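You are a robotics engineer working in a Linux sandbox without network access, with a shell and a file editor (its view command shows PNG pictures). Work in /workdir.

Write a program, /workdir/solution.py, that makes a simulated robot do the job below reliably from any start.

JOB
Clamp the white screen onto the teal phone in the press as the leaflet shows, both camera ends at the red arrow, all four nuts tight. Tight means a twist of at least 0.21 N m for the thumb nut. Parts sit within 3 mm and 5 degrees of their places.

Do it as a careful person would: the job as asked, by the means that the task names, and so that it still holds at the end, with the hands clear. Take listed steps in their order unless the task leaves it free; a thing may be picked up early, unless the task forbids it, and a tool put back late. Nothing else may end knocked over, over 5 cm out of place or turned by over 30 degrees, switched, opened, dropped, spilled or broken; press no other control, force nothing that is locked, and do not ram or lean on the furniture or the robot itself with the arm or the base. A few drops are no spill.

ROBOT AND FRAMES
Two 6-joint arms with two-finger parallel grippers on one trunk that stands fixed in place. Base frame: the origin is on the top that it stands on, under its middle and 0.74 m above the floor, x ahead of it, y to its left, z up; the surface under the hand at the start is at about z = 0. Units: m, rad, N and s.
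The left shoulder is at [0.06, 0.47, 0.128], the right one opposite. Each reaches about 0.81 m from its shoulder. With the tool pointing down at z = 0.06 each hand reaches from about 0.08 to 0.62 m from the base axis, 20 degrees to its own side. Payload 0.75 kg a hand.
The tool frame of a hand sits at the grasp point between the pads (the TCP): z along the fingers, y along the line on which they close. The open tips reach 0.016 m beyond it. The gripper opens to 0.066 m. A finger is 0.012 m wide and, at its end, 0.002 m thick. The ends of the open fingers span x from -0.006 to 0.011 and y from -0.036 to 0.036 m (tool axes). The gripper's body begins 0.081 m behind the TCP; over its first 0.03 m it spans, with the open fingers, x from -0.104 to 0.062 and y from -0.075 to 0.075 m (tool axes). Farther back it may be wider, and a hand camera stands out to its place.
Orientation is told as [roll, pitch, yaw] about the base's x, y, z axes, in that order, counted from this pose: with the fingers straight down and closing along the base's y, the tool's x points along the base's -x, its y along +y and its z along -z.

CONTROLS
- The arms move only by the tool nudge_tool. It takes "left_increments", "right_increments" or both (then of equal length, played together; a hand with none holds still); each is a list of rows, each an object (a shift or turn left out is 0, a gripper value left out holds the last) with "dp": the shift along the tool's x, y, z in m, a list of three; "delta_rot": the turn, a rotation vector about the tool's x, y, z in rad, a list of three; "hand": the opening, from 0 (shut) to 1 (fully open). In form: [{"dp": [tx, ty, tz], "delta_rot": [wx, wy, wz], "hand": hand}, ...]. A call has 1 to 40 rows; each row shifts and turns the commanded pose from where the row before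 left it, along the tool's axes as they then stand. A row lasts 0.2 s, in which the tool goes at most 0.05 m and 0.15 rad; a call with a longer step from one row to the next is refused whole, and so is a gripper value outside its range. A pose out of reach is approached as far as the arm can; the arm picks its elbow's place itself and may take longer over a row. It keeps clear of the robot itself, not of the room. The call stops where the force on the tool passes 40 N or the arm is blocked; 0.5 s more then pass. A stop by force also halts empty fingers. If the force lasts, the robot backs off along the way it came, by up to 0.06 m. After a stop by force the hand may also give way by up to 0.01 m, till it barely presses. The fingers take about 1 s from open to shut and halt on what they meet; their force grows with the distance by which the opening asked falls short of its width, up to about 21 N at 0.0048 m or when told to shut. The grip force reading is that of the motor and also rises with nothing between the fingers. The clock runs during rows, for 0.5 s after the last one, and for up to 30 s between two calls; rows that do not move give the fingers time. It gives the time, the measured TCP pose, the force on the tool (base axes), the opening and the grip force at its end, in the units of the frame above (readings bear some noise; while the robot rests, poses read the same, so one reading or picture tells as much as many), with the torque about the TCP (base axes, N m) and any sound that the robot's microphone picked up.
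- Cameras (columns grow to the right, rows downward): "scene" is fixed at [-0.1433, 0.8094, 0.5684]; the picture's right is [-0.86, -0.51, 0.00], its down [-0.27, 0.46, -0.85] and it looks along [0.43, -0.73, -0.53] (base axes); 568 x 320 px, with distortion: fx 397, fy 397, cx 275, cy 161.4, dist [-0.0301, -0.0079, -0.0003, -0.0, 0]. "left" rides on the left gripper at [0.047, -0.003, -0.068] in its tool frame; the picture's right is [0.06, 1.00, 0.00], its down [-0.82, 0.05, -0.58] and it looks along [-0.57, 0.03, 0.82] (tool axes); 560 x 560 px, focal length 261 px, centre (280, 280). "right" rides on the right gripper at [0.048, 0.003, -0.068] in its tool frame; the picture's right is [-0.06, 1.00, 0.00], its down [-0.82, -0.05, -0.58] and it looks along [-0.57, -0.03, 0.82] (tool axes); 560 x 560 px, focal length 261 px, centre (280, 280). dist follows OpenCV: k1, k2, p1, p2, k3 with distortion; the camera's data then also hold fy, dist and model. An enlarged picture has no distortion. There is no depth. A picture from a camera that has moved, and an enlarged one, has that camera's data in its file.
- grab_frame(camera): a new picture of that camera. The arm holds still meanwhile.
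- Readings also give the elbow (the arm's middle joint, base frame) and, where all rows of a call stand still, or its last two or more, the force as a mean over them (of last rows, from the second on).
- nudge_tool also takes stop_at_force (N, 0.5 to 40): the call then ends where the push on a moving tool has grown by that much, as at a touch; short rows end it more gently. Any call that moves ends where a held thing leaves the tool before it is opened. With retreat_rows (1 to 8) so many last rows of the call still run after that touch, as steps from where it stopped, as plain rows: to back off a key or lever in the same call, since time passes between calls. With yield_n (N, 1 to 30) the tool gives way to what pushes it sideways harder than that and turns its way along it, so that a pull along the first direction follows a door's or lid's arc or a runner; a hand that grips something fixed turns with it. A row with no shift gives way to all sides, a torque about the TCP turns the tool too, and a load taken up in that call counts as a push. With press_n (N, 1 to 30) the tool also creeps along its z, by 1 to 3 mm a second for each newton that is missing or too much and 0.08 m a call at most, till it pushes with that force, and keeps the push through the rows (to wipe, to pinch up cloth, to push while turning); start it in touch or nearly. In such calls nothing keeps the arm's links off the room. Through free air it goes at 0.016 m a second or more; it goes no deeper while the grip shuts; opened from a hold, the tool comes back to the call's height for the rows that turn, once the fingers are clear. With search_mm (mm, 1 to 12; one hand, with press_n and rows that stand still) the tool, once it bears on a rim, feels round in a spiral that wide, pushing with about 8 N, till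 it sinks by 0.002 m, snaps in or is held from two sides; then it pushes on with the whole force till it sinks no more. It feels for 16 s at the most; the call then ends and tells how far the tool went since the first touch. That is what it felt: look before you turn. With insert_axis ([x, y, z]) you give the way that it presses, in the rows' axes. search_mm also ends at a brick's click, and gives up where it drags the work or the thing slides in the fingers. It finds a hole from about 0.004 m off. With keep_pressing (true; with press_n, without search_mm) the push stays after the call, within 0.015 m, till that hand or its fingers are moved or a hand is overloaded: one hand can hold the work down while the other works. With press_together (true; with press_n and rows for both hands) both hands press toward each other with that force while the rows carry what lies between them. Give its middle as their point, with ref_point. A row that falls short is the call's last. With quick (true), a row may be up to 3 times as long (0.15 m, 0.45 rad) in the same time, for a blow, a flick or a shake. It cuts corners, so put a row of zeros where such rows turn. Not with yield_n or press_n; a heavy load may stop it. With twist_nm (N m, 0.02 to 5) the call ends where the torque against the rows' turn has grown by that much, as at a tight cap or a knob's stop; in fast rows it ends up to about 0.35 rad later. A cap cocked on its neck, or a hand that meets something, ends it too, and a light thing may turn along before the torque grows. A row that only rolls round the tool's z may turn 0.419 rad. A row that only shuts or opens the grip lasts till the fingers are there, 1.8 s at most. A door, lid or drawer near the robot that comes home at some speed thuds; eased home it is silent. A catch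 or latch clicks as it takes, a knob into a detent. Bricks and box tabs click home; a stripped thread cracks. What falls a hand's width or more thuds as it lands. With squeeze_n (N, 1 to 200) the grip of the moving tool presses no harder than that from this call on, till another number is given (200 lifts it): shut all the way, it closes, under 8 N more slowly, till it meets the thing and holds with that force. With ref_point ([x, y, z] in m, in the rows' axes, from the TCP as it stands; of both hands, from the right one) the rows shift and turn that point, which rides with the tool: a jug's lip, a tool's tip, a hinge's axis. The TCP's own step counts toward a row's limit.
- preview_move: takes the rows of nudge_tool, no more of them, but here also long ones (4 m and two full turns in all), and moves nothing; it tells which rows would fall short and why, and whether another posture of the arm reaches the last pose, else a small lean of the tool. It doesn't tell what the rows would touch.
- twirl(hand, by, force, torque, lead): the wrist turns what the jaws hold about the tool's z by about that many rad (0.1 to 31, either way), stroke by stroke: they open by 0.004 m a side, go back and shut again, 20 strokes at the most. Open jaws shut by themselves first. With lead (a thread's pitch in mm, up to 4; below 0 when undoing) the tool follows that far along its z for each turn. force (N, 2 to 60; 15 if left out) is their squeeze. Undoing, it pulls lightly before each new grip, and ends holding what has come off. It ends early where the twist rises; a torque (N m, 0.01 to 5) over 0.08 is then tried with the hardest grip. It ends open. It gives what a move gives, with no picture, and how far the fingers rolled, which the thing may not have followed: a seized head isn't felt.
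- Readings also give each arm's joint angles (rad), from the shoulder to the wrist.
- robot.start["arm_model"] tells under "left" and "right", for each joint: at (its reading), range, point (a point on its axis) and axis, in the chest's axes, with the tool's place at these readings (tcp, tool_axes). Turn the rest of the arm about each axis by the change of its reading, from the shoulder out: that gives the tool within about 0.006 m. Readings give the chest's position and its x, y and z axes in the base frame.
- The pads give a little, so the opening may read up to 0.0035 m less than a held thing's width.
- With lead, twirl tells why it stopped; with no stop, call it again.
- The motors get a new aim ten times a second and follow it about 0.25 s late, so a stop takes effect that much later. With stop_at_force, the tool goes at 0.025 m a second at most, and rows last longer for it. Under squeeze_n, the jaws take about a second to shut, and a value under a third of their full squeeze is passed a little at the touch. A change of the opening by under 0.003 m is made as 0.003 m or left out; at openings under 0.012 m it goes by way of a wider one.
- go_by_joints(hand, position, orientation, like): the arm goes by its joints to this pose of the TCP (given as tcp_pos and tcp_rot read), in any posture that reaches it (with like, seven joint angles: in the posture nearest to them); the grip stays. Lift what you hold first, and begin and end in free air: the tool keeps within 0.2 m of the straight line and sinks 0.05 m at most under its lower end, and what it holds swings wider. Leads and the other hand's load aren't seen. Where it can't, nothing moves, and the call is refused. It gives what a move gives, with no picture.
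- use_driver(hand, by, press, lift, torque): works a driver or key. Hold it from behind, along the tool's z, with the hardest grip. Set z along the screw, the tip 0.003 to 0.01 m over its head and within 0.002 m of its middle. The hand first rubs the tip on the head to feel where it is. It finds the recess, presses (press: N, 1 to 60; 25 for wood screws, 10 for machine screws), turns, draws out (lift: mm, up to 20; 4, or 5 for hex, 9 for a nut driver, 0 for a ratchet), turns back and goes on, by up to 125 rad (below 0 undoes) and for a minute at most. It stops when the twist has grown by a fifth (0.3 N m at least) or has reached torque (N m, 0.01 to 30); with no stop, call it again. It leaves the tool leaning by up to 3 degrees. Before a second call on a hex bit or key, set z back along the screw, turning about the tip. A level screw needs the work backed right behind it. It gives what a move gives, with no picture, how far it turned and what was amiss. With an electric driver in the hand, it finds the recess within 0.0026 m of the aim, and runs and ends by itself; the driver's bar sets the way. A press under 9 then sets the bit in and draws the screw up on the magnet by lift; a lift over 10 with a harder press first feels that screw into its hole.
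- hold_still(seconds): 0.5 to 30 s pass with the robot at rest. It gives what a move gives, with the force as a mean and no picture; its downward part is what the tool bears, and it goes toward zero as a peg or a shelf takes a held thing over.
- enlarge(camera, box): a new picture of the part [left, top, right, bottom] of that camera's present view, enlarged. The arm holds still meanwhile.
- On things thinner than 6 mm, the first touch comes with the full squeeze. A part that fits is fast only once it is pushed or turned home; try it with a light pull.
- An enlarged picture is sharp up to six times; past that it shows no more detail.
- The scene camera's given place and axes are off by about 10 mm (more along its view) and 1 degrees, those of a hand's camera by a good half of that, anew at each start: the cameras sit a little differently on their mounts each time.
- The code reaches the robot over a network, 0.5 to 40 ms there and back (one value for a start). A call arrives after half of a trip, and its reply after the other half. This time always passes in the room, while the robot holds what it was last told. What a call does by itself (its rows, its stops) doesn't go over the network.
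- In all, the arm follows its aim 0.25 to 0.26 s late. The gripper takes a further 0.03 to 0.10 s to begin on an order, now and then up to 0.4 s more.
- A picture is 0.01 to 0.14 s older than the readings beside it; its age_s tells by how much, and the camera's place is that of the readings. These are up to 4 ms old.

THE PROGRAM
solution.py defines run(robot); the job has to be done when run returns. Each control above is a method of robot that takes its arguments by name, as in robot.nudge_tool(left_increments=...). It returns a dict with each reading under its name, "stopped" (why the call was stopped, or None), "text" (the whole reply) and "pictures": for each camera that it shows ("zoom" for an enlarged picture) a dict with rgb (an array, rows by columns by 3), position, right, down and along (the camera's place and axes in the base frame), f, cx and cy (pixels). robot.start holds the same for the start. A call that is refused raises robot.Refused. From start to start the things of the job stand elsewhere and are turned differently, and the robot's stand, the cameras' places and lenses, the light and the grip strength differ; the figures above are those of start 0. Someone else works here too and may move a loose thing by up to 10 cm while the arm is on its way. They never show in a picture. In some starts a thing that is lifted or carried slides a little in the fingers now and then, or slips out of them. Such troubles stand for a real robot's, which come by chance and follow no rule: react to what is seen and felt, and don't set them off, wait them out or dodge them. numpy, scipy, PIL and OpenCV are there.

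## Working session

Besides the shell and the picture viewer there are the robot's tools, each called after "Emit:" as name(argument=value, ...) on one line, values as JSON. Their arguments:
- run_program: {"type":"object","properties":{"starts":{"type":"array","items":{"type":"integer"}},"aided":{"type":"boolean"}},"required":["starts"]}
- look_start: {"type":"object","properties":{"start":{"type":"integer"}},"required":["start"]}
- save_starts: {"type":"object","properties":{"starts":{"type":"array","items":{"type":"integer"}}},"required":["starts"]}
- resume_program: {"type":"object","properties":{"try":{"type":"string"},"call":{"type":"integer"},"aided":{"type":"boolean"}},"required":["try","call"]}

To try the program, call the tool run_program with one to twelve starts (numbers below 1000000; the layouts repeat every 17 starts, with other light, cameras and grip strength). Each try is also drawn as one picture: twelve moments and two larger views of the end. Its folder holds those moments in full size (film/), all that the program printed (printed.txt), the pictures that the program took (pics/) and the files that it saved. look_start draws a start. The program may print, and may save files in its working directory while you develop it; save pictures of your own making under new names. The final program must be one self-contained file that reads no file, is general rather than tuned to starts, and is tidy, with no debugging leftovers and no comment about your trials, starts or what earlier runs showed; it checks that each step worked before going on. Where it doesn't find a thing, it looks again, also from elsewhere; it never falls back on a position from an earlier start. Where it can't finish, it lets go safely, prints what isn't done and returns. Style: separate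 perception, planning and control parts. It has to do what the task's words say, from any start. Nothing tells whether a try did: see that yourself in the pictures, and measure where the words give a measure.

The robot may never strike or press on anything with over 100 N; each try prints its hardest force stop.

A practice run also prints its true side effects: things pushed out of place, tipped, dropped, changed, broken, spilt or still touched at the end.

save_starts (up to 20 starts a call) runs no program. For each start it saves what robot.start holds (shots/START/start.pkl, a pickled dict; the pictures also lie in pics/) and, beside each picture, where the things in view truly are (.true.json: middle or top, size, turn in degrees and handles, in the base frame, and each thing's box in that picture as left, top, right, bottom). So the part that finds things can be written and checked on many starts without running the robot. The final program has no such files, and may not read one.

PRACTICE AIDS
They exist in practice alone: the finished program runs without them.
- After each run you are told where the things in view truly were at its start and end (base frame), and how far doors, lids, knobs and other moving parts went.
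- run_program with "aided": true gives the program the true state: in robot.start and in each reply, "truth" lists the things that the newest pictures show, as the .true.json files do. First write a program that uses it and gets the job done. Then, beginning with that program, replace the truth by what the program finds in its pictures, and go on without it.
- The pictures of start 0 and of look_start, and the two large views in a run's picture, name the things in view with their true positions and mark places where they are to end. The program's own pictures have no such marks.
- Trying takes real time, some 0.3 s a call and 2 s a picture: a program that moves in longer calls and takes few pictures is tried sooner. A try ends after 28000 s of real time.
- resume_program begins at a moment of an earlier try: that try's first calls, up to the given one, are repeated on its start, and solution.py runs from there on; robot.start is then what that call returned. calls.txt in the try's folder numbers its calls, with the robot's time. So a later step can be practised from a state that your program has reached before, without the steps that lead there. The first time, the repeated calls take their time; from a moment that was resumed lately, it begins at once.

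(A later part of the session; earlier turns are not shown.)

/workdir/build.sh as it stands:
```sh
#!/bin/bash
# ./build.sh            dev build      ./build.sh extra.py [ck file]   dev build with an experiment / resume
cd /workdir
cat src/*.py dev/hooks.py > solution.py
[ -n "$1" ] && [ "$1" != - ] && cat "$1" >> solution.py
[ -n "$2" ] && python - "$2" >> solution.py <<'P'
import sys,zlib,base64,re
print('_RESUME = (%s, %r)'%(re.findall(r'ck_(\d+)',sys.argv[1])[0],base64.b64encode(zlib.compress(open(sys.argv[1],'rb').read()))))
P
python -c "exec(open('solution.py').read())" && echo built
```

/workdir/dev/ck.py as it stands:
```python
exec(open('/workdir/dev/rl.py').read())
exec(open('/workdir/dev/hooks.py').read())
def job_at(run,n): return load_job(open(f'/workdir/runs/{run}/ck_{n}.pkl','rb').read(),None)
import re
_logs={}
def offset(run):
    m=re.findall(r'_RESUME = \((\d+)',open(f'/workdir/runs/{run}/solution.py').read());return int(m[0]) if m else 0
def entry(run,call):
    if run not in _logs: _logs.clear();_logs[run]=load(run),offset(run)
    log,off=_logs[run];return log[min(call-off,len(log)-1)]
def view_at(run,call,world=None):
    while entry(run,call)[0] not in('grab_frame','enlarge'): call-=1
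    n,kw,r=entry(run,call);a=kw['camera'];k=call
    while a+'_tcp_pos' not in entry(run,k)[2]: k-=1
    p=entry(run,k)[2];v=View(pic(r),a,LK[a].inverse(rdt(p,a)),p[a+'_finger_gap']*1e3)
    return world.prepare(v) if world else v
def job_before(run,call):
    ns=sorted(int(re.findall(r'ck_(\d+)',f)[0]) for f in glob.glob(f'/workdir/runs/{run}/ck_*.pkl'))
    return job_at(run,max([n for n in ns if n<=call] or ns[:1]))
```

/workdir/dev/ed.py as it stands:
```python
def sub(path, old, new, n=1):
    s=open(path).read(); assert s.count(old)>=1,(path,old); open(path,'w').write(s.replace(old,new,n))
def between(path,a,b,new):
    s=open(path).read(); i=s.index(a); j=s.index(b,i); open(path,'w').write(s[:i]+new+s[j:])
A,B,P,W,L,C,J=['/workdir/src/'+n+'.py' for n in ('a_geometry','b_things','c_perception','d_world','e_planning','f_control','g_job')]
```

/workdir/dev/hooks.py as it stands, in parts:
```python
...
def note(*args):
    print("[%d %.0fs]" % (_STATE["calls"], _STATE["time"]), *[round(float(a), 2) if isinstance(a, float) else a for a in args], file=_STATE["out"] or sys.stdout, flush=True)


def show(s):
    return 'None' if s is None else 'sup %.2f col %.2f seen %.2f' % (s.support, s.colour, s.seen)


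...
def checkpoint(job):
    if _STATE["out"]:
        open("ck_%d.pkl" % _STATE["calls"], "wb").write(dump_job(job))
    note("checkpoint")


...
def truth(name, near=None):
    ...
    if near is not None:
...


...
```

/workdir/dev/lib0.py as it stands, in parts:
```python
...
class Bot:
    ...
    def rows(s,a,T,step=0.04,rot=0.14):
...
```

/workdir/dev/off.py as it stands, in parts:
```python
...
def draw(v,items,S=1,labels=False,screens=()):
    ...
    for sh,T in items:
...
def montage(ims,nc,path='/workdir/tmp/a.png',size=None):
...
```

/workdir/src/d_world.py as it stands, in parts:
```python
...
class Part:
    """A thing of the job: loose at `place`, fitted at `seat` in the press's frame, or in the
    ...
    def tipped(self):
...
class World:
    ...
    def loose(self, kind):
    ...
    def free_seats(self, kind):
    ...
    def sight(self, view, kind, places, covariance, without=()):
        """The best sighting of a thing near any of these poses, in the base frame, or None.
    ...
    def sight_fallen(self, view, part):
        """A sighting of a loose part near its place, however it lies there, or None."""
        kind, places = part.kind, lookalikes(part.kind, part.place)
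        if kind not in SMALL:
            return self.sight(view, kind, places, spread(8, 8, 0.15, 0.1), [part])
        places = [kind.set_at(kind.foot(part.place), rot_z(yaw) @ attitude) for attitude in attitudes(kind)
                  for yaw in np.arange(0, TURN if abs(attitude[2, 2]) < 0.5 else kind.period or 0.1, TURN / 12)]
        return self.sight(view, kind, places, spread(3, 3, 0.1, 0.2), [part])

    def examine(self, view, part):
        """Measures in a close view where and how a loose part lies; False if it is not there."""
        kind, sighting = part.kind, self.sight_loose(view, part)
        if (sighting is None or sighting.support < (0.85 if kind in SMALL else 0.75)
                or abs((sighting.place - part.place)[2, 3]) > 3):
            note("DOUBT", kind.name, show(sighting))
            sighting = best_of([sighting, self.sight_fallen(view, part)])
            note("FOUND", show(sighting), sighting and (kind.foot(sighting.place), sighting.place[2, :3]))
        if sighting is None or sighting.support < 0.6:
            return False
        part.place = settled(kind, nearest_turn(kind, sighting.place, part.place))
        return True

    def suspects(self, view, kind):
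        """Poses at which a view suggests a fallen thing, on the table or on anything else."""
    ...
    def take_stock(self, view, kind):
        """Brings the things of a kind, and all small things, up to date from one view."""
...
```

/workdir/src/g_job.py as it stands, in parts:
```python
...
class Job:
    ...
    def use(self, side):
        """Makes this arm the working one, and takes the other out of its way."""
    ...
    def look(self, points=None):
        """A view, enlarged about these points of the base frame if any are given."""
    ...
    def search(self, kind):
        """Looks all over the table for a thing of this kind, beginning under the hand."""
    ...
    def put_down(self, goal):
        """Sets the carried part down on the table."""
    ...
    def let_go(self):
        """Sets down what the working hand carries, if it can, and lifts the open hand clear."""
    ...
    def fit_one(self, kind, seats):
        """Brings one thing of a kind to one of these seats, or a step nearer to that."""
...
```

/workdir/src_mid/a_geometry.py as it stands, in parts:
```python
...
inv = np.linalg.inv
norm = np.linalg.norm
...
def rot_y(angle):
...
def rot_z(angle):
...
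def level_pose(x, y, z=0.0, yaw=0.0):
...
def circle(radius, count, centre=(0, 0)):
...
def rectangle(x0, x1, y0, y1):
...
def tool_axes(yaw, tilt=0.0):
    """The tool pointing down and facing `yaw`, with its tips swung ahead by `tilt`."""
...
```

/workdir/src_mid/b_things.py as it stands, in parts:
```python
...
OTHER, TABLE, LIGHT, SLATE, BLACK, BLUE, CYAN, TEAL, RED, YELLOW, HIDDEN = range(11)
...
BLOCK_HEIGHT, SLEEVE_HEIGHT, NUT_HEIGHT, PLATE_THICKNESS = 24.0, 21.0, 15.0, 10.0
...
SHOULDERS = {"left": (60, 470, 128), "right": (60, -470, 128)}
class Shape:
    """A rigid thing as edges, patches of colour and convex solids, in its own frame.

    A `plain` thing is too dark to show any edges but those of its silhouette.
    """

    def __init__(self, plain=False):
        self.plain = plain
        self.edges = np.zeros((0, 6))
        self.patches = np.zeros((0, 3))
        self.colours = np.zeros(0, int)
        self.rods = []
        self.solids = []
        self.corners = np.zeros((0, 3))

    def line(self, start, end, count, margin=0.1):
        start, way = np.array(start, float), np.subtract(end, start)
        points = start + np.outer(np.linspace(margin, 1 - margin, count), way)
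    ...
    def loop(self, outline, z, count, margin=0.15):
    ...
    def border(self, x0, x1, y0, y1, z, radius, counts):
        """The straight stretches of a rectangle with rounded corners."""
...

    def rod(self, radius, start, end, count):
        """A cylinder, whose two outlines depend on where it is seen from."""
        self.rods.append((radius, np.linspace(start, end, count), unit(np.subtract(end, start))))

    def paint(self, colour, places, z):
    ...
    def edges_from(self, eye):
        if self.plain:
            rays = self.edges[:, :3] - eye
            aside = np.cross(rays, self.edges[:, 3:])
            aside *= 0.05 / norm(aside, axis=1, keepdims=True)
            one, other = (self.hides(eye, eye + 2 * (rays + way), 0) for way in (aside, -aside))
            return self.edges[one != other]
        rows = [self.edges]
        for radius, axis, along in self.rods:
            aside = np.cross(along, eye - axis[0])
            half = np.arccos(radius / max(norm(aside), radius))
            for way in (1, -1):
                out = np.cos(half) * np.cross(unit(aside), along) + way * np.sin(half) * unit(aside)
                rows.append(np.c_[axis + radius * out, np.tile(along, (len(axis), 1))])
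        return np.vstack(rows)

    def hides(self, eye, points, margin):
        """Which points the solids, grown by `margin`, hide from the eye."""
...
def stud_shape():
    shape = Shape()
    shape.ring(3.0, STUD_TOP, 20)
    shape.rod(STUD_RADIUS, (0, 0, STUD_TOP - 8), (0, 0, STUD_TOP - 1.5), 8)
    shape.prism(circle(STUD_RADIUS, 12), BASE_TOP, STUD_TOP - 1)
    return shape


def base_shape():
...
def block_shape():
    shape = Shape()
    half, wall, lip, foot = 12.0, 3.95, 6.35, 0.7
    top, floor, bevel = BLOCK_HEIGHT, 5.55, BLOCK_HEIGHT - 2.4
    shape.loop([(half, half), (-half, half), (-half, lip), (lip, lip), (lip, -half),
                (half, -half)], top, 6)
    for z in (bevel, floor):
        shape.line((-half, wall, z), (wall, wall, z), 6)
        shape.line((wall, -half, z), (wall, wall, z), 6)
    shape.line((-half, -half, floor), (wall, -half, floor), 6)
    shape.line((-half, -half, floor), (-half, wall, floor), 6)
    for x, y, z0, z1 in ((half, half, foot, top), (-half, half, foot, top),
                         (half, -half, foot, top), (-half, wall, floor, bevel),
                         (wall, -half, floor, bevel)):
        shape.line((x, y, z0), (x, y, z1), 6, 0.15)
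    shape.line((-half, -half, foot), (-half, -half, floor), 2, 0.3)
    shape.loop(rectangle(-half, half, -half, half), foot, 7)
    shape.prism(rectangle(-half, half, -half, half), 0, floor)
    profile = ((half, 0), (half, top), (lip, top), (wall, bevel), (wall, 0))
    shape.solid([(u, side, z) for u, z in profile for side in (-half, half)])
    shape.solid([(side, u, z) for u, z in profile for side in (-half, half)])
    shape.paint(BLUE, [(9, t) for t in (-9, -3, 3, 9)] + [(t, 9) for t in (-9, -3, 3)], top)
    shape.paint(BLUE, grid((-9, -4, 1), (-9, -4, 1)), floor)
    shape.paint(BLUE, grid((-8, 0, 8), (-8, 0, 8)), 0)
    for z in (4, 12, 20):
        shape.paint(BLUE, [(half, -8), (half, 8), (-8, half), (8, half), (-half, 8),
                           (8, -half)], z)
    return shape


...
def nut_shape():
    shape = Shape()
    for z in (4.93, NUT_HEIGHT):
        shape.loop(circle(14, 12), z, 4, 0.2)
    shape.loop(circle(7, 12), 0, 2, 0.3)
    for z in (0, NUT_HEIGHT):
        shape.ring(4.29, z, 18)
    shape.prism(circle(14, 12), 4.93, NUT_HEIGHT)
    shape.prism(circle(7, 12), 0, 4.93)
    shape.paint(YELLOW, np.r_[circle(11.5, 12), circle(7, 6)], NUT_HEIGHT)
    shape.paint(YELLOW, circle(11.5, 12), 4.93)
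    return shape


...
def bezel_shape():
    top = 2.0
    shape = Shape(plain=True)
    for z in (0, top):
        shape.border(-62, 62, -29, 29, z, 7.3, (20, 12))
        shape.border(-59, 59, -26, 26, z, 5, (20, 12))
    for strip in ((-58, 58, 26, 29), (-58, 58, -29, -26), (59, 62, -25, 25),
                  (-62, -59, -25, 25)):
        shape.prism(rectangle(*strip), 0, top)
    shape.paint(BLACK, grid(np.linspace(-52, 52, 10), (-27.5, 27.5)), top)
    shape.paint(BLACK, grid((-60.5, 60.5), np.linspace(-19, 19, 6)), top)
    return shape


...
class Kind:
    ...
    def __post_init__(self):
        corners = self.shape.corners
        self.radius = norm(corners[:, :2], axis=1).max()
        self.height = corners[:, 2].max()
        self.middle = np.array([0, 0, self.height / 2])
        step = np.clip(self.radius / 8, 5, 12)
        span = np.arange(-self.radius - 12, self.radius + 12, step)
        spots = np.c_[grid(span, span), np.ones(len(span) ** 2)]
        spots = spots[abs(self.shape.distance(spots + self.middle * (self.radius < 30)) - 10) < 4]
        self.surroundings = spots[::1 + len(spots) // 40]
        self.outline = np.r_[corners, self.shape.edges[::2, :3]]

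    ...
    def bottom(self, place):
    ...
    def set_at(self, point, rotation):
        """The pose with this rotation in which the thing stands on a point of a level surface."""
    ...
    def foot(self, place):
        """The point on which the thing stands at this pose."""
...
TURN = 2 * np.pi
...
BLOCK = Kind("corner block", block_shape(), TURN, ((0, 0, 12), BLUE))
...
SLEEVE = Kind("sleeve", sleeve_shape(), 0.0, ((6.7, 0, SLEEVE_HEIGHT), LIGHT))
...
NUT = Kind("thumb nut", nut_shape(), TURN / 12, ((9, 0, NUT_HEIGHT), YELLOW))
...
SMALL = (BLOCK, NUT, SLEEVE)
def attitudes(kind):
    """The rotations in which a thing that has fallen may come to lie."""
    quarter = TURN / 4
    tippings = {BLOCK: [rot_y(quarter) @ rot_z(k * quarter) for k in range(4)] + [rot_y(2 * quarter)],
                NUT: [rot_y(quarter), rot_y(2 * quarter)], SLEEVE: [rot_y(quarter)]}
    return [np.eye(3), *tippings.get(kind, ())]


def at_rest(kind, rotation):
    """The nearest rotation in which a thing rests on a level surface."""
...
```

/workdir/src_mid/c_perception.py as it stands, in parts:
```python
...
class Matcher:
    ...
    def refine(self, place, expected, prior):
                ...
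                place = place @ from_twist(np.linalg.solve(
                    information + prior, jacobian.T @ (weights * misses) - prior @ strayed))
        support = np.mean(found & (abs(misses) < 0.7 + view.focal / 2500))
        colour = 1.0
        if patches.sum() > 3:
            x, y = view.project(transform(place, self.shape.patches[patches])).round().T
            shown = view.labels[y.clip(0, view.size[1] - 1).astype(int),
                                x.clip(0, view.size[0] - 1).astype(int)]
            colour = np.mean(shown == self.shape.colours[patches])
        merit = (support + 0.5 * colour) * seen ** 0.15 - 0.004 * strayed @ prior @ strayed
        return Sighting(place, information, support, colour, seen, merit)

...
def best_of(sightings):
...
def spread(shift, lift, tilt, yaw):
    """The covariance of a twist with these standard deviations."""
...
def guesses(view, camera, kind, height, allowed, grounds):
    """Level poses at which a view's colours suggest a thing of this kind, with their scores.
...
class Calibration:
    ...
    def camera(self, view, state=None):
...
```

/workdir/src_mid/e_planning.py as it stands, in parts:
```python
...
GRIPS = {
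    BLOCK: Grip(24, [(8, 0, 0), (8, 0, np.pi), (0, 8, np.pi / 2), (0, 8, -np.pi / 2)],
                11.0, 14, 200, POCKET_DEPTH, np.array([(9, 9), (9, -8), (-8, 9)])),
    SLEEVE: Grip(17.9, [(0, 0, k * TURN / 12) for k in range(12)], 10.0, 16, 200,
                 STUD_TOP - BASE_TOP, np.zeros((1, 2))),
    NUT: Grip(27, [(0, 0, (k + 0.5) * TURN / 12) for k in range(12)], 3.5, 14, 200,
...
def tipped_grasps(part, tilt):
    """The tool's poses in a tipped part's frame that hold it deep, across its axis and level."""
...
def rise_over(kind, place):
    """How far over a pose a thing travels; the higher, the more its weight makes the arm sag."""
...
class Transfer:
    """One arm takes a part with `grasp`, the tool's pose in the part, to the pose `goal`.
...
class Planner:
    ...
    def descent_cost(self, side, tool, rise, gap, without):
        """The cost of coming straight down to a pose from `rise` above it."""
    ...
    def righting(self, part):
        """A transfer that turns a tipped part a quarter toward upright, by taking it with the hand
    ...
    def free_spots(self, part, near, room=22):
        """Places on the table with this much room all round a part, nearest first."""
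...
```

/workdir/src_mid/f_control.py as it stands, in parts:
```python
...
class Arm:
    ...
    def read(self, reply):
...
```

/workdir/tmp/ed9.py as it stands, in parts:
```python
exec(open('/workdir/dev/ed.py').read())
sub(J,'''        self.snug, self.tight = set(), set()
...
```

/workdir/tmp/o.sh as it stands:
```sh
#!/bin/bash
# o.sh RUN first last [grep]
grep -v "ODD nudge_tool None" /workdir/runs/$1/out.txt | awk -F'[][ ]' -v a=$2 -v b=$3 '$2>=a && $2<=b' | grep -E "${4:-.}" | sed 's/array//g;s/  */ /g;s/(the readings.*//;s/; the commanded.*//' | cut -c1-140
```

View /workdir/tmp/a.png

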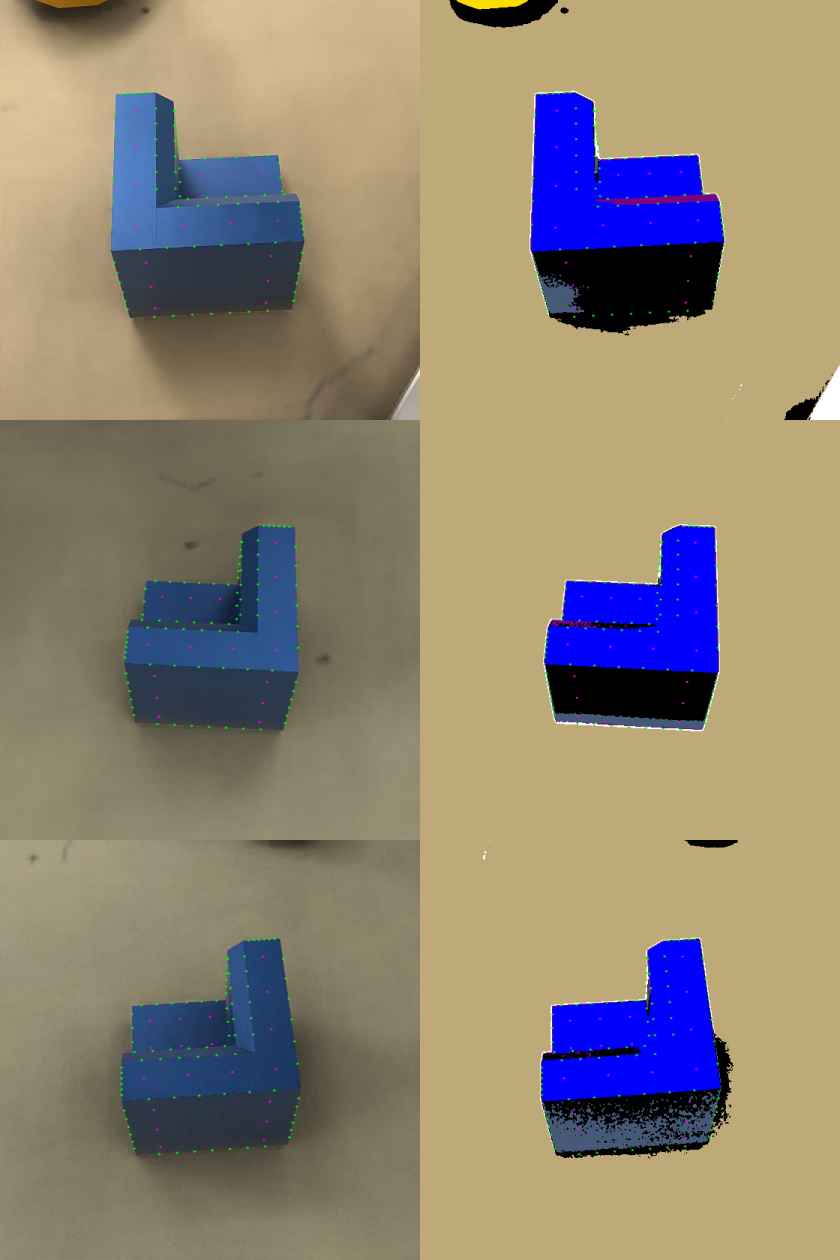

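```bash
cd /workdir && cat > tmp/ed10.py <<'EOF'
exec(open('/workdir/dev/ed.py').read())
sub(P,'''            colour = np.mean(shown == self.shape.colours[patches])
''','''            wanted = self.shape.colours[patches]
            in_shade = (wanted == BLUE) & np.isin(shown, (SLATE, BLACK))
            colour = np.mean((shown == wanted) + 0.5 * in_shade)
''')
EOF
python tmp/ed10.py && ./build.sh && ls dev && cat runs/030_start11/out.txt | grep -n checkpoint | head -30
```

```text
built
bundle.py
cal9.py
ck.py
e1.py
e2.py
e3.py
e4.py
e5.py
e6.py
e7.py
ed.py
g1.py
hooks.py
kin0.py
lib0.py
n1.py
n2.py
off.py
p1.py
rl.py
vis0.py
x1.py
1:[63 106s] checkpoint
17:[97 165s] checkpoint
33:[129 215s] checkpoint
48:[160 260s] checkpoint
63:[191 307s] checkpoint
76:[223 352s] checkpoint
89:[256 396s] checkpoint
110:[306 464s] checkpoint
123:[342 511s] checkpoint
136:[372 542s] checkpoint
151:[404 582s] checkpoint
166:[439 621s] checkpoint
181:[473 665s] checkpoint
196:[504 706s] checkpoint
209:[535 745s] checkpoint
271:[668 915s] checkpoint
334:[797 1085s] checkpoint
339:[818 1113s] checkpoint
421:[996 1322s] checkpoint
427:[1028 1366s] checkpoint
491:[1156 1533s] checkpoint
```

```bash
cd /workdir && cat > dev/t1.py <<'EOF'


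def tip(job, part, first=np.radians(43), last=np.radians(-37), lower=True):
    pl, kind = job.planner, part.kind
    grip, options = GRIPS[kind], []
    for side in SHOULDERS:
        for a, b in ((first, last), (last, first)):
            for grasp in tipped_grasps(part, a):
                turned = tool_axes(0, b) @ grasp[:3, :3].T
                take = pl.descent_cost(side, part.place @ grasp, rise_over(kind, part.place), grip.width + grip.spare, [part])
                if take == np.inf or turned[2, 2] > part.place[2, 2] - 0.6:
                    continue
                for near in ((200, 0.1), (260, 0.4), (320, 0.7)):
                    spot = pl.free_spots(part, (near[0], near[1] * SHOULDERS[side][1]), 45)[0]
                    for k in range(6):
                        goal = kind.set_at(np.r_[spot, 0], rot_z(k * TURN / 6) @ turned)
                        options.append(Transfer(take + pl.descent_cost(side, goal @ grasp, rise_over(kind, goal), grip.width + 7, [part]), side, part, grasp, goal))
    return min(options, key=lambda o: o.cost, default=None)


def upset(job, kind, times=1):
    parts = job.world.loose(kind)
    for _ in range(times):
        for _ in range(3):
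            plan = min(filter(None, (tip(job, p) for p in parts)), key=lambda p: p.cost)
            note("UPSET", kind.name, plan.side, plan.cost, plan.goal[:3, 3])
            job.use(plan.side)
            if job.take(plan):
                job.put_down(plan.goal)
                break
        parts = [plan.part]
    job.look()
    note("truth", truth(kind.name.split()[-1], plan.goal[:3, 3]))
    job.world.parts.remove(plan.part)
    checkpoint(job)


def recover(job, kind):
    job.search(kind)
    part = job.world.parts[-1]
    note("FOUND AT", kind.foot(part.place), part.place[2, :3], truth(kind.name.split()[-1], part.place[:3, 3]))
    for _ in range(6):
        if not any(p.tipped() for p in job.world.loose(kind)):
            break
        job.fit_one(kind, job.world.free_seats(kind))
        job.look()
        note("truth", truth(kind.name.split()[-1], part.place[:3, 3]))


def _main(job):
    for kind, times in ((SLEEVE, 1), (BLOCK, 1), (NUT, 2)):
        try:
            upset(job, kind, times)
            recover(job, kind)
        except Exception:
            note(traceback.format_exc())
            job.let_go()
EOF
./build.sh dev/t1.py runs/030_start11/ck_63.pkl && cat > tmp/k2.py <<'EOF'
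exec(open('/workdir/dev/ck.py').read())
exec(open('/workdir/dev/t1.py').read())
job=job_at('030_start11',63)
for kind in SMALL:
    t=time.time()
    plan = min(filter(None, (tip(job, p) for p in job.world.loose(kind))), key=lambda p: p.cost)
    print(kind.name,plan.side,plan.cost,plan.goal[:3,3],plan.goal[2,:3],time.time()-t)
    p=plan.part;p.place=kind.set_at(kind.foot(plan.goal),at_rest(kind,plan.goal[:3,:3]))
    t=time.time();r=job.planner.righting(p);print(r.side,r.cost,r.goal[:3,3],r.goal[2,:3],time.time()-t)
EOF
python tmp/k2.py
```

```text
built
corner block right 0.21717964158585532 [ 225.91 -230.23   11.82] [ 0.98 -0.    0.17] 0.9185519218444824
right 0.8698282685200794 [ 217.92 -180.      2.08] [0.17 0.   0.98] 0.2378528118133545
thumb nut right 0.20887715398829168 [ 187.39 -160.     12.46] [ 0.95 -0.25  0.17] 3.0289387702941895
right 0.911286786021746 [ 178.7  -160.      1.17] [ 0.17 -0.04  0.98] 0.14444518089294434
sleeve right 0.1349366970316921 [ 229.66 -360.      8.77] [-0.85 -0.49  0.17] 3.1387710571289062
right 0.8907551208232928 [ 138.18 -240.      1.55] [-0.15 -0.09  0.98] 0.10666537284851074
```

Emit:
resume_program(try="030_start11", call=63, aided=true)

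```text
start 11: the program ran to its end; ended at 393 s after 193 calls; force stops 0; side effects: none; picture: runs/031_start11/film.png
truly, at the start (base frame, m): press base middle [0.361, -0.032, 0.028], turned 90.0 degrees; silicone pad middle [0.196, 0.254, 0.013], turned -110.0 degrees; teal phone body middle [0.248, 0.395, 0.014], turned -110.0 degrees; screen bezel middle [0.278, 0.223, 0.012], turned -110.0 degrees; white touch screen middle [0.331, 0.364, 0.012], turned -110.0 degrees; yellow cushion middle [0.361, 0.193, 0.014], turned -110.0 degrees; corner block middle [0.372, -0.196, 0.012], turned -124.0 degrees; spacer sleeve middle [0.256, -0.025, 0.011], turned 151.0 degrees; corner block middle [0.227, 0.051, 0.012], turned 159.0 degrees; spacer sleeve middle [0.383, -0.443, 0.011], turned -139.0 degrees; corner block middle [0.247, -0.445, 0.012], turned -17.0 degrees; spacer sleeve middle [0.212, -0.294, 0.011], turned -4.0 degrees; corner block middle [0.125, -0.107, 0.012], turned -53.0 degrees; spacer sleeve middle [0.243, -0.092, 0.011], turned 25.0 degrees; pressure plate middle [0.47, -0.29, 0.02], turned -90.0 degrees; thumb nut middle [0.302, -0.217, 0.008], turned 106.0 degrees
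truly, at the end (base frame, m): press base middle [0.361, -0.032, 0.028], turned 90.0 degrees; silicone pad middle [0.196, 0.254, 0.013], turned -110.0 degrees; screen bezel middle [0.278, 0.223, 0.012], turned -110.0 degrees; white touch screen middle [0.331, 0.364, 0.012], turned -110.0 degrees; yellow cushion middle [0.361, 0.193, 0.014], turned -110.0 degrees; corner block middle [0.386, -0.09, 0.024], turned -90.0 degrees; spacer sleeve middle [0.236, -0.357, 0.008], turned 100.0 degrees; corner block middle [0.336, 0.026, 0.024], turned 90.0 degrees; spacer sleeve middle [0.383, -0.443, 0.011], turned -139.0 degrees; corner block middle [0.336, -0.09, 0.024], turned 180.0 degrees; spacer sleeve middle [0.212, -0.294, 0.011], turned -4.0 degrees; corner block middle [0.258, -0.364, 0.012], turned -12.0 degrees; spacer sleeve middle [0.243, -0.092, 0.011], turned 25.0 degrees; pressure plate middle [0.47, -0.29, 0.02], turned -90.0 degrees; thumb nut middle [0.302, -0.217, 0.008], turned 106.0 degrees; thumb nut middle [0.32, -0.275, 0.008], turned -149.0 degrees
```

```bash
cd /workdir && tmp/o.sh 031_start11 0 2000
```

```text
[63 0s] UPSET sleeve right 0.13 [ 229.66 -360. 8.77]
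[67 121s] change [-0.03 -1.02 0. ] [0. 0. 0.]
[70 125s] change [-0.05 -0.85 0.9 ] [-0. 0. 0.]
[73 130s] take sleeve at [251.05 -24.37 0.9 ] err [-0.07 -2.35 -1.66 -0.44 0.12 0.17]
[77 134s] hold [-0.55 0.11 -0.34 -0. 0.14 0. ] gap 16.2 
[80 139s] hold [-0.02 -0.03 0.05 0.07 0.12 -0.06] gap 16.2 
[82 143s] put down [ 238.67 -359.63 0. ] [-0.87 -0.5 -0. ] [-1.26 0.35 -1.13 0.08 0.45 -0.04]
[87 148s] truth [(([ 237., -361., 8.]), 88.0, 90, [-0.003, 0.02])]
[87 148s] checkpoint
[90 151s] search sleeve [ 246.34 -359.76]
[90 151s] FOUND AT [478.89 68.36 0. ] [0. 0. 1.] [(([243., -92., 11.]), 25.0, 0, [0.0, 0.021])]
[90 151s] UPSET corner block right 0.2 [ 228.18 -360. 11.82]
[93 161s] change [0.34 0.16 0. ] [0. 0. 1.65]
[96 166s] change [0.18 0.17 1.13] [0. 0. 1.67]
[98 170s] take corner block at [ 122.05 -106.85 1.13] err [ 0.87 0.6 -0.98 -0.05 0.15 0.22]
[102 174s] hold [ 0.63 0.32 -1.87 -0. 0.21 0.53] gap 23.2 SLID
[105 180s] hold [ 0.09 -0.09 -0.1 0.44 -0.02 0.21] gap 23.2 
[107 184s] put down [ 239.89 -360.33 0. ] [ 1. -0. -0.] [-0.11 -0.33 2.25 -0.02 -0.01 -0.01]
[112 190s] truth [(([ 258., -364., 12.]), -12.0, 180, [0.0, 0.024])]
[112 190s] checkpoint
[115 193s] search corner block [ 245.42 -360.37]
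[115 193s] suspect corner block [ 262. -364. 0.]
[117 198s] DOUBT corner block None
[117 198s] FOUND sup 0.89 col 1.00 seen 1.00 (([ 262.38, -360.33, -8.56]), ([ 0.98, 0.1 , -0.2 ]))
[117 198s] FOUND AT [ 262.38 -360.33 -8.56] [ 0.98 0.1 -0.2 ] [(([ 258., -364., 12.]), -12.0, 180, [0.0, 0.024])]
[117 198s] PLAN corner block right cost 0.02 tilt 0 seat [382.57 -87.83]
[120 209s] change [ 0.3 -1.14 0. ] [0. 0. 1.84]
[123 214s] change [ 0.38 -1.19 0.13] [-0. 0. 2.09]
[126 218s] take corner block at [ 369.18 -192.92 0.13] err [ 1.12 -0.39 -2.08 0.01 -0.03 0.1 ]
[130 222s] hold [-0.69 0.17 -1.39 -0.11 -0.3 -0.27] gap 23.0 
[131 225s] arrived [ 2.11 -0.99 -3.15 -0.35 0.23 -0.18] bend 1.04
[133 226s] hold [-0.03 -0.04 0.05 0.15 0.03 -0.03] gap 23.0 
[135 226s] press [-0.24 0.37 -0.01 0.05 0.02 0.02]
[138 229s] press [-0.12 0.32 0.16 0.08 -0.06 0.03]
[140 230s] hold [ 0.01 0. 0.01 -0.03 0.01 -0.05] gap 23.0 
[140 230s] ready [-1.49 0.02 12.81 -0.36 0.42 -0.07] [-6.11 0.13 23.71]
[143 234s] above [ 0.07 -0.25 5.12 -0.18 0.31 -0.28]
[144 235s] try [-0.06 -0.02 -0.05 0.13 -0.36 0.26]
[144 235s] in [-0.06 -0.02 -0.05 0.13 -0.36 0.26]
[144 235s] down [-0.06 -0.02 -0.05 0.13 -0.36 0.26]
[147 240s] checkpoint
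[149 240s] truth [(([ 258., -364., 12.]), -12.0, 180, [0.0, 0.024])]
[149 240s] PLAN corner block left cost 0.05 tilt 0 seat [331.52 28.78]
[153 252s] change [-1.92 0.82 0. ] [ 0. 0. -5.11]
[156 256s] change [-1.8 1. -0.04] [-0. 0. -4.9]
[158 259s] take corner block at [222.88 52.79 -0.04] err [-0.24 0.22 -2.96 0.43 0.3 0.27]
[162 263s] hold [-0.57 -0.29 -0.85 0.5 0.02 0.25] gap 23.0 
[163 268s] arrived [ 0.59 -0.52 -1.93 0.3 0.32 -0.24] bend 0.93
[165 268s] hold [ 0.22 0.25 -0.27 -0.65 -0.03 -0.17] gap 23.0 
[167 269s] press [-0.2 -0.05 -0.24 0.02 0. -0.01]
[170 272s] press [-0. -0.25 -0.19 -0.03 0.01 -0.03]
[172 273s] hold [-0.18 -0.01 0.23 0.07 0.04 -0.04] gap 23.0 
[172 273s] ready [-1.03 1.38 12.37 0.22 0.37 0.03] [-6.71 -0.04 23.23]
[173 274s] above [-0.13 0.38 5.6 0.33 0.26 0.07]
[174 276s] try [ 0.25 -0.23 0.39 0.15 0.09 0.06]
[174 276s] in [ 0.25 -0.23 0.39 0.15 0.09 0.06]
[174 276s] down [ 0.25 -0.23 0.39 0.15 0.09 0.06]
[177 280s] checkpoint
[179 281s] truth [(([ 258., -364., 12.]), -12.0, 180, [0.0, 0.024])]
[179 281s] PLAN corner block right cost 0.22 tilt 0 seat [331.43 -88.26]
[183 292s] change [-0.91 -1.74 0. ] [0. 0. 0.17]
[186 298s] change [-0.6 -1.21 0.01] [-0. -0. -0.01]
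[188 301s] take corner block at [ 246.21 -444.29 0.01] err [ 0.11 -0.12 -0.1 -0.11 -0.27 0.12]
[192 305s] hold [ 0.11 -0.14 -0.15 -0. 0.34 0.15] gap 22.9 
[193 312s] arrived [ 0.95 -0.92 -7.75 -1.2 0.05 -0.43] bend 1.23
[195 313s] hold [ 0.04 0.02 -0.05 -0.03 0.01 -0.01] gap 22.9 
[197 314s] press [ 0.11 0.07 0.14 -0.01 0.01 -0.02]
[200 316s] press [ 0.02 0.08 0.01 0.06 0.04 -0.01]
[202 318s] hold [ 0.09 -0.01 -0.11 0.02 0.02 -0. ] gap 22.9 
[202 318s] ready [ 1.55 -2.95 10.76 -0.55 0.46 -0.17] [-5.36 -0.14 26.72]
[205 321s] above [-0.29 -0.25 7.38 -0.26 0.3 0.59]
[206 323s] try [ 0.18 -0.02 0.5 -0.35 0.07 0.2 ]
[206 323s] in [ 0.18 -0.02 0.5 -0.35 0.07 0.2 ]
[206 323s] down [ 0.18 -0.02 0.5 -0.35 0.07 0.2 ]
[209 328s] checkpoint
[211 328s] truth [(([ 258., -364., 12.]), -12.0, 180, [0.0, 0.024])]
[211 328s] Traceback (most recent call last):
[214 332s] UPSET thumb nut right 0.2 [ 267.39 -200. 12.46]
[217 341s] change [1.44 1.79 0. ] [0. 0. 2.27]
[220 345s] change [ 1.32 1.94 -1.12] [0. 0. 1.51]
[224 350s] take thumb nut at [ 240.12 -504.62 -1.12] err [-1.8 1.06 -0.12 0.01 0.52 -0.4 ]
[228 355s] hold [-0.03 0.28 -0.38 -0.79 -0.36 -0.42] gap 26.9 
[231 362s] hold [-0.03 -0.19 0.12 0.71 0.14 0.41] gap 26.9 
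[233 366s] put down [ 261.83 -201.45 0. ] [ 0.96 -0.26 -0. ] [ 1.74 -1.41 0.65 -0.36 -0.57 0.09]
[236 371s] UPSET thumb nut right 0.22 [ 261.3 -200. 17.12]
[241 378s] DOUBT thumb nut None
[241 378s] FOUND sup 0.57 col 1.00 seen 1.00 (([ 254.15, -196.83, -3.99]), ([-1. , 0.02, -0.08]))
[241 378s] change [ 0. -0. 0.] [ 0. -0. -0.]
[241 378s] UPSET thumb nut right 0.22 [ 221.3 -180. 17.12]
[246 384s] change [-0.88 3.32 1.48] [-0.54 0.11 -7.1 ]
[246 384s] UPSET thumb nut right 0.23 [178.7 -40. 17.18]
[251 389s] change [-0.23 0.13 0.06] [ 0.03 -0. -0.41]
[253 390s] truth [(([ 302., -217., 8.]), 106.0, 0, [0.0, 0.015])]
[253 390s] Traceback (most recent call last):
[256 393s] end; real 228 s, cpu 53 s
```

```bash
cd /workdir && cat tmp/v.py; grep -A12 Traceback runs/031_start11/out.txt | cut -c1-150 | grep -E "Error|Trouble"; python tmp/v.py 031_start11 3 420 87 90 115 117 239 241
```

```text
# v.py RUN ncols size idx...   (idx = call number as in out.txt; shows the last picture at or before it)
exec(open('/workdir/dev/rl.py').read())
import re
run=sys.argv[1];log=load(run);off=int(re.findall(r'\[(\d+) ',open(f'/workdir/runs/{run}/out.txt').readline())[0]) if '_RESUME = (' in open(f'/workdir/runs/{run}/solution.py').read() else 0
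if off: off=int(re.findall(r'_RESUME = \((\d+)',open(f'/workdir/runs/{run}/solution.py').read())[0])
S=int(sys.argv[3]);ims=[]
for a in sys.argv[4:]:
    i=min(int(a)-off,len(log)-1)
    while not log[i][2]['pictures']: i-=1
    im=cv2.resize(np.ascontiguousarray(pic(log[i][2])['rgb'][::-1,::-1]),(S,S),interpolation=cv2.INTER_AREA);im=(255*(im/255)**.8).astype('u1')
    cv2.putText(im,str(i+off),(5,25),0,0.8,(255,0,0),2);ims.append(im)
montage(ims,int(sys.argv[2]))
    raise Trouble(f"no arm can bring a {kind.name} to its seat")
<run_path>.Trouble: no arm can bring a corner block to its seat
ValueError: list.remove(x): x not in list
```

View /workdir/tmp/a.png

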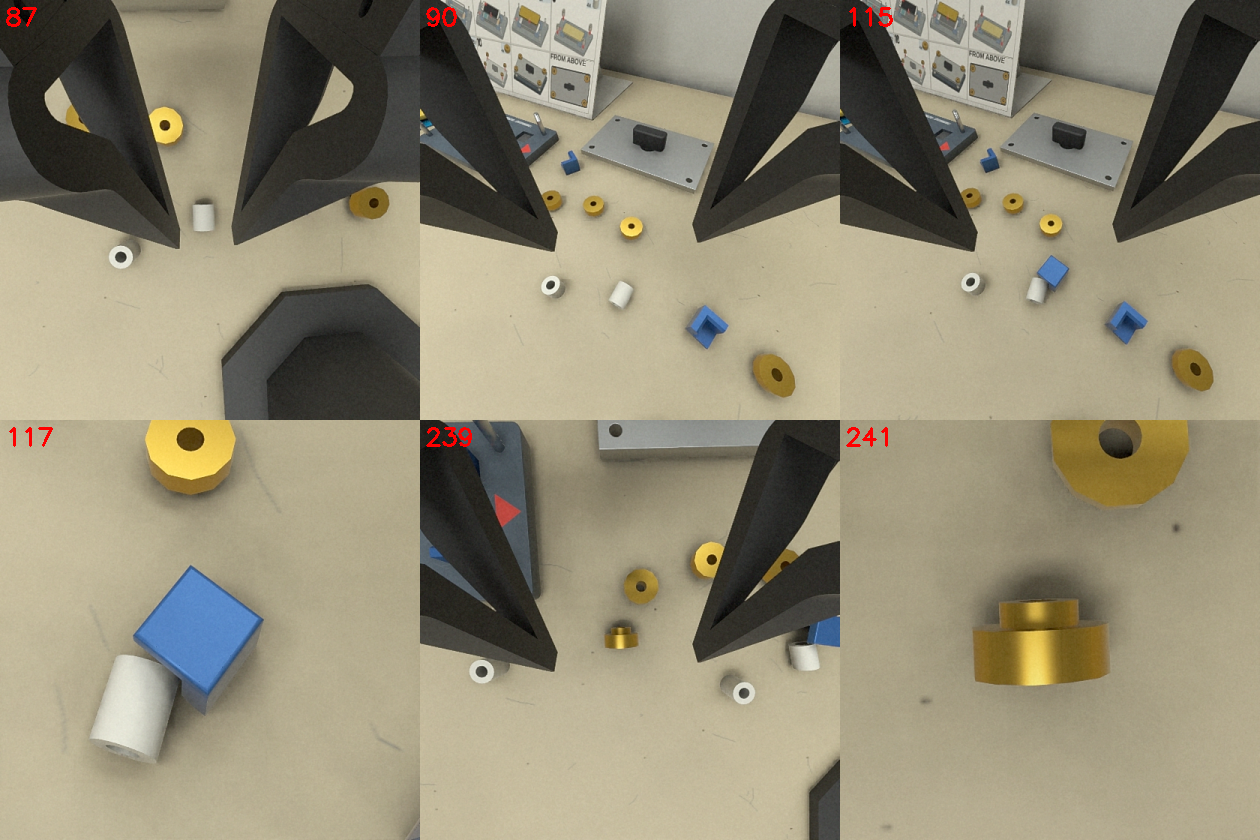

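```bash
cd /workdir && cat > tmp/k3.py <<'EOF'
exec(open('/workdir/dev/ck.py').read())
run='031_start11';ims=[]
job=job_at(run,87);w=job.world
print([p.place[:3,3] for p in w.loose(SLEEVE)])
w.parts=[p for p in w.parts if p.place[0,3]<470 or p.kind is not SLEEVE]
v=view_at(run,90,w);w.take_stock(v,SLEEVE);print([p.place[:3,3] for p in w.loose(SLEEVE)]);print([s[:3,3] for s in w.suspects(v,SLEEVE)])
def table(v,part):
    kind=part.kind;out=[]
    for a,att in enumerate(attitudes(kind)):
        places=[kind.set_at(kind.foot(part.place), rot_z(yaw) @ att) for yaw in np.arange(0,TURN,TURN/12)]
        s=w.sight(v,kind,places,spread(3,3,.1,.2),[part])
        print(kind.name,a,show(s),s and (round(s.merit,2),kind.foot(s.place),s.place[2,:3]))
        if s: out.append(s)
    s=best_of(out);ims.append(draw(v,[(kind.shape,inv(job.calibration.camera(v))@s.place)]))
job=job_at(run,112);w=job.world
table(view_at(run,117,w),Part(BLOCK,level_pose(262,-364,0)))
table(view_at(run,117,w),Part(SLEEVE,level_pose(238,-360,0)))
job=job_at(run,209);w=job.world
table(view_at(run,241,w),Part(NUT,level_pose(258,-200,0)))
montage(ims,3,size=480)
EOF
python tmp/k3.py
```

```text
[array([ 382.33, -440.12,    0.  ]), array([239.59, -90.16,   0.  ]), array([ 210.82, -293.07,    0.  ]), array([478.89,  68.36,   0.  ])]
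[array([ 382.33, -440.12,    0.  ]), array([239.59, -90.16,   0.  ]), array([ 210.46, -293.11,    0.  ])]
[array([283.3, -52. ,   0. ]), array([285.3, -34. ,   0. ]), array([285.3, -18. ,   0. ])]
corner block 0 sup 0.60 col 0.92 seen 1.00 (np.float64(0.98), array([ 261.87, -360.15,   -8.85]), array([-0.22, -0.22,  0.95]))
corner block 1 sup 0.57 col 1.00 seen 1.00 (np.float64(1.0), array([ 262.56, -360.17,  -12.06]), array([-0.97,  0.24, -0.11]))
corner block 2 sup 0.85 col 0.88 seen 1.00 (np.float64(1.25), array([ 258.35, -360.69,   -6.27]), array([0.11, 0.99, 0.02]))
corner block 3 sup 0.92 col 1.00 seen 1.00 (np.float64(1.35), array([ 263.71, -359.97,  -14.51]), array([ 0.98,  0.1 , -0.2 ]))
corner block 4 sup 0.60 col 0.94 seen 1.00 (np.float64(1.04), array([ 261.41, -361.39,   -7.54]), array([ 0.11, -0.97, -0.21]))
corner block 5 sup 0.80 col 1.00 seen 1.00 (np.float64(1.25), array([ 261.85, -360.19,  -10.95]), array([ 0.19, -0.11, -0.98]))
sleeve 0 sup 0.50 col 0.77 seen 1.00 (np.float64(0.86), array([ 234.72, -355.7 ,   -1.89]), array([ 0.14, -0.05,  0.99]))
sleeve 1 sup 0.88 col 0.69 seen 1.00 (np.float64(1.21), array([ 235.14, -355.49,    0.02]), array([-1., -0.,  0.]))
thumb nut 0 None None
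thumb nut 1 sup 0.57 col 1.00 seen 1.00 (np.float64(1.05), array([ 254.24, -196.77,   -2.84]), array([-1.  ,  0.01, -0.08]))
thumb nut 2 None None
```

View /workdir/tmp/a.png

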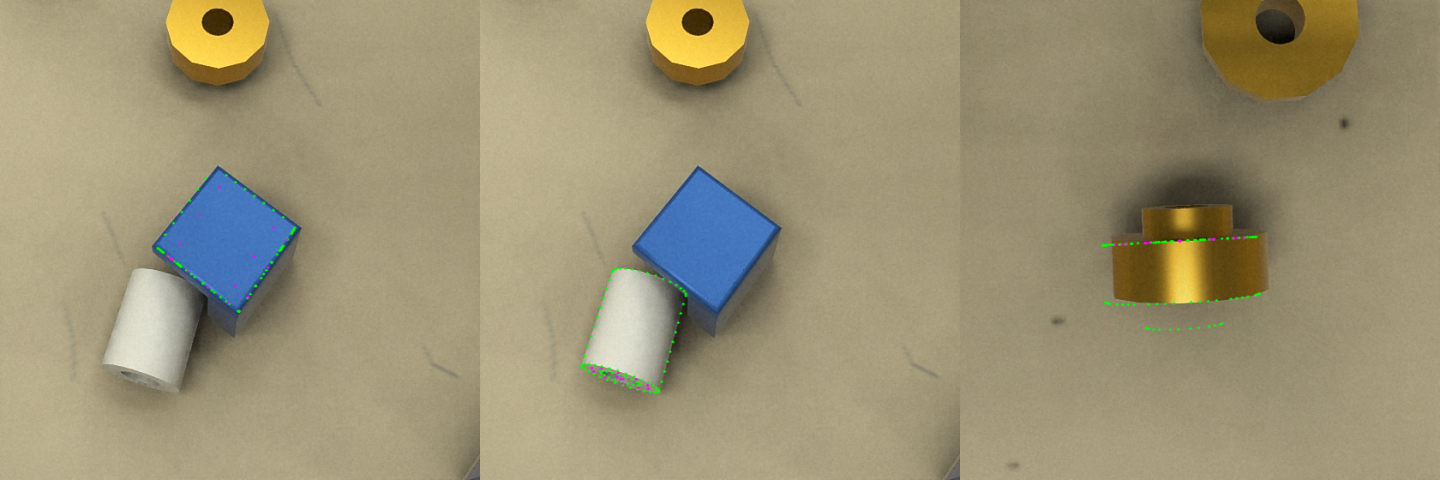

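```bash
cd /workdir && cat > tmp/ed11.py <<'EOF'
exec(open('/workdir/dev/ed.py').read())
sub(B,'''    A `plain` thing is too dark to show any edges but those of its silhouette.
    """

    def __init__(self, plain=False):
        self.plain = plain
        self.edges = np.zeros((0, 6))
''','''    `faint` edges show only where they lie on the thing's silhouette.
    """

    def __init__(self):
        self.edges, self.faint = np.zeros((0, 6)), np.zeros((0, 6))
''')
sub(B,'''    def rod(self, radius, start''','''    def fade_edges(self):
        """Makes faint all the edges that were given so far."""
        self.faint, self.edges = self.edges, self.edges[:0]

    def rod(self, radius, start''')
between(B,'        if self.plain:','        for radius, axis, along in self.rods','''        rows = [self.edges]
        if len(self.faint):
            rays = self.faint[:, :3] - eye
            aside = np.cross(rays, self.faint[:, 3:])
            aside *= 0.05 / norm(aside, axis=1, keepdims=True)
            one, other = (self.hides(eye, eye + 2 * (rays + way), 0) for way in (aside, -aside))
            rows.append(self.faint[one != other])
''')
sub(B,'''    shape = Shape(plain=True)
''','''    shape = Shape()
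''')
sub(B,'''        shape.border(-59, 59, -26, 26, z, 5, (20, 12))
''','''        shape.border(-59, 59, -26, 26, z, 5, (20, 12))
    shape.fade_edges()
''')
sub(B,'''    shape = Shape()
    for z in (4.93, NUT_HEIGHT):
''','''    shape = Shape()
    for corner in circle(1, 12):
        shape.line((*14 * corner, 4.93), (*14 * corner, NUT_HEIGHT), 5, 0.15)
        shape.line((*7 * corner, 0), (*7 * corner, 4.93), 3, 0.25)
    shape.fade_edges()
    for z in (4.93, NUT_HEIGHT):
''')
sub(B,'''    shape.paint(YELLOW, circle(11.5, 12), 4.93)
''','''    shape.paint(YELLOW, circle(11.5, 12), 4.93)
    shape.paint(YELLOW, circle(14, 12), 10)
''')
sub(B,'''    shape.loop(rectangle(-half, half, -half, half), foot, 7)
''','''    shape.loop(rectangle(-half, half, -half, half), foot, 7)
    shape.loop((half - foot) * rectangle(-1, 1, -1, 1), 0, 7)
''')
sub(B,'np.r_[corners, self.shape.edges[::2, :3]]','np.r_[corners, self.shape.edges[::2, :3], self.shape.faint[::2, :3]]')
sub(B,'NUT: [rot_y(quarter), rot_y(2','NUT: [rot_y(quarter) @ rot_z(TURN / 24), rot_y(2')
between(W,'        places = [kind.set_at(kind.foot(part.place)','    def examine','''        foot, sightings = kind.foot(part.place), []
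        for attitude, lean in itertools.product(attitudes(kind), (0.02, 0.15)):
            places = [kind.set_at(foot, rot_z(yaw) @ attitude) for yaw in np.arange(
                0, TURN if abs(attitude[2, 2]) < 0.5 else kind.period or 0.1, TURN / 12)]
            sighting = self.sight(view, kind, places, spread(3.5, 2, lean, 0.2), [part])
            if sighting and kind.bottom(sighting.place) > max(foot[2] - 8, -4):
                sightings.append(sighting)
        return best_of(sightings)

''')
EOF
python tmp/ed11.py && ./build.sh && cat > tmp/k3.py <<'EOF'
exec(open('/workdir/dev/ck.py').read())
run='031_start11';ims=[]
job=job_at(run,87);w=job.world
w.parts=[p for p in w.parts if p.place[0,3]<470 or p.kind is not SLEEVE]
v=view_at(run,90,w)
for g in ((TABLE,CYAN),[l for l in range(HIDDEN) if l!=LIGHT]): print([(round(s,2),p[:2,3]) for s,p in guesses(v,job.calibration.camera(v),SLEEVE,0,lambda p:np.ones(len(p),bool),g)])
ims.append(draw(v,[],labels=True))
def table(v,part):
    t=time.time();kind=part.kind;s=w.sight_fallen(v,part)
    print(kind.name,show(s),s and (round(s.merit,2),kind.foot(s.place),s.place[2,:3]),time.time()-t)
    if s: ims.append(draw(v,[(kind.shape,inv(job.calibration.camera(v))@s.place)]))
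job=job_at(run,112);w=job.world
table(view_at(run,117,w),Part(BLOCK,level_pose(262,-364,0)))
table(view_at(run,117,w),Part(SLEEVE,level_pose(238,-360,0)))
job=job_at(run,209);w=job.world
table(view_at(run,241,w),Part(NUT,level_pose(258,-200,0)))
montage(ims,2,size=480)
EOF
python tmp/k3.py
```

```text
built
[(np.float32(0.97), array([ 211.3, -292. ])), (np.float32(0.88), array([ 237.3, -360. ])), (np.float32(0.86), array([ 483.3, -154. ])), (np.float32(0.84), array([481.3, -90. ])), (np.float32(0.83), array([ 481.3, -138. ])), (np.float32(0.82), array([481.3, -74. ]))]
[(np.float32(1.81), array([283.3, -52. ])), (np.float32(1.72), array([285.3, -34. ])), (np.float32(1.47), array([285.3, -18. ])), (np.float32(1.28), array([403.3, -32. ])), (np.float32(1.11), array([413.3, -18. ])), (np.float32(1.11), array([367.3, -98. ]))]
corner block sup 0.94 col 0.58 seen 1.00 (np.float64(1.21), array([ 257.91, -362.15,   -2.74]), array([-0., -0., -1.])) 15.864082336425781
sleeve sup 0.88 col 0.69 seen 1.00 (np.float64(1.22), array([ 235.14, -355.49,   -0.01]), array([-1., -0.,  0.])) 2.4254848957061768
thumb nut sup 0.71 col 0.62 seen 1.00 (np.float64(1.01), array([ 259.96, -198.49,   -2.31]), array([-0.97,  0.25,  0.02])) 3.2263200283050537
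```

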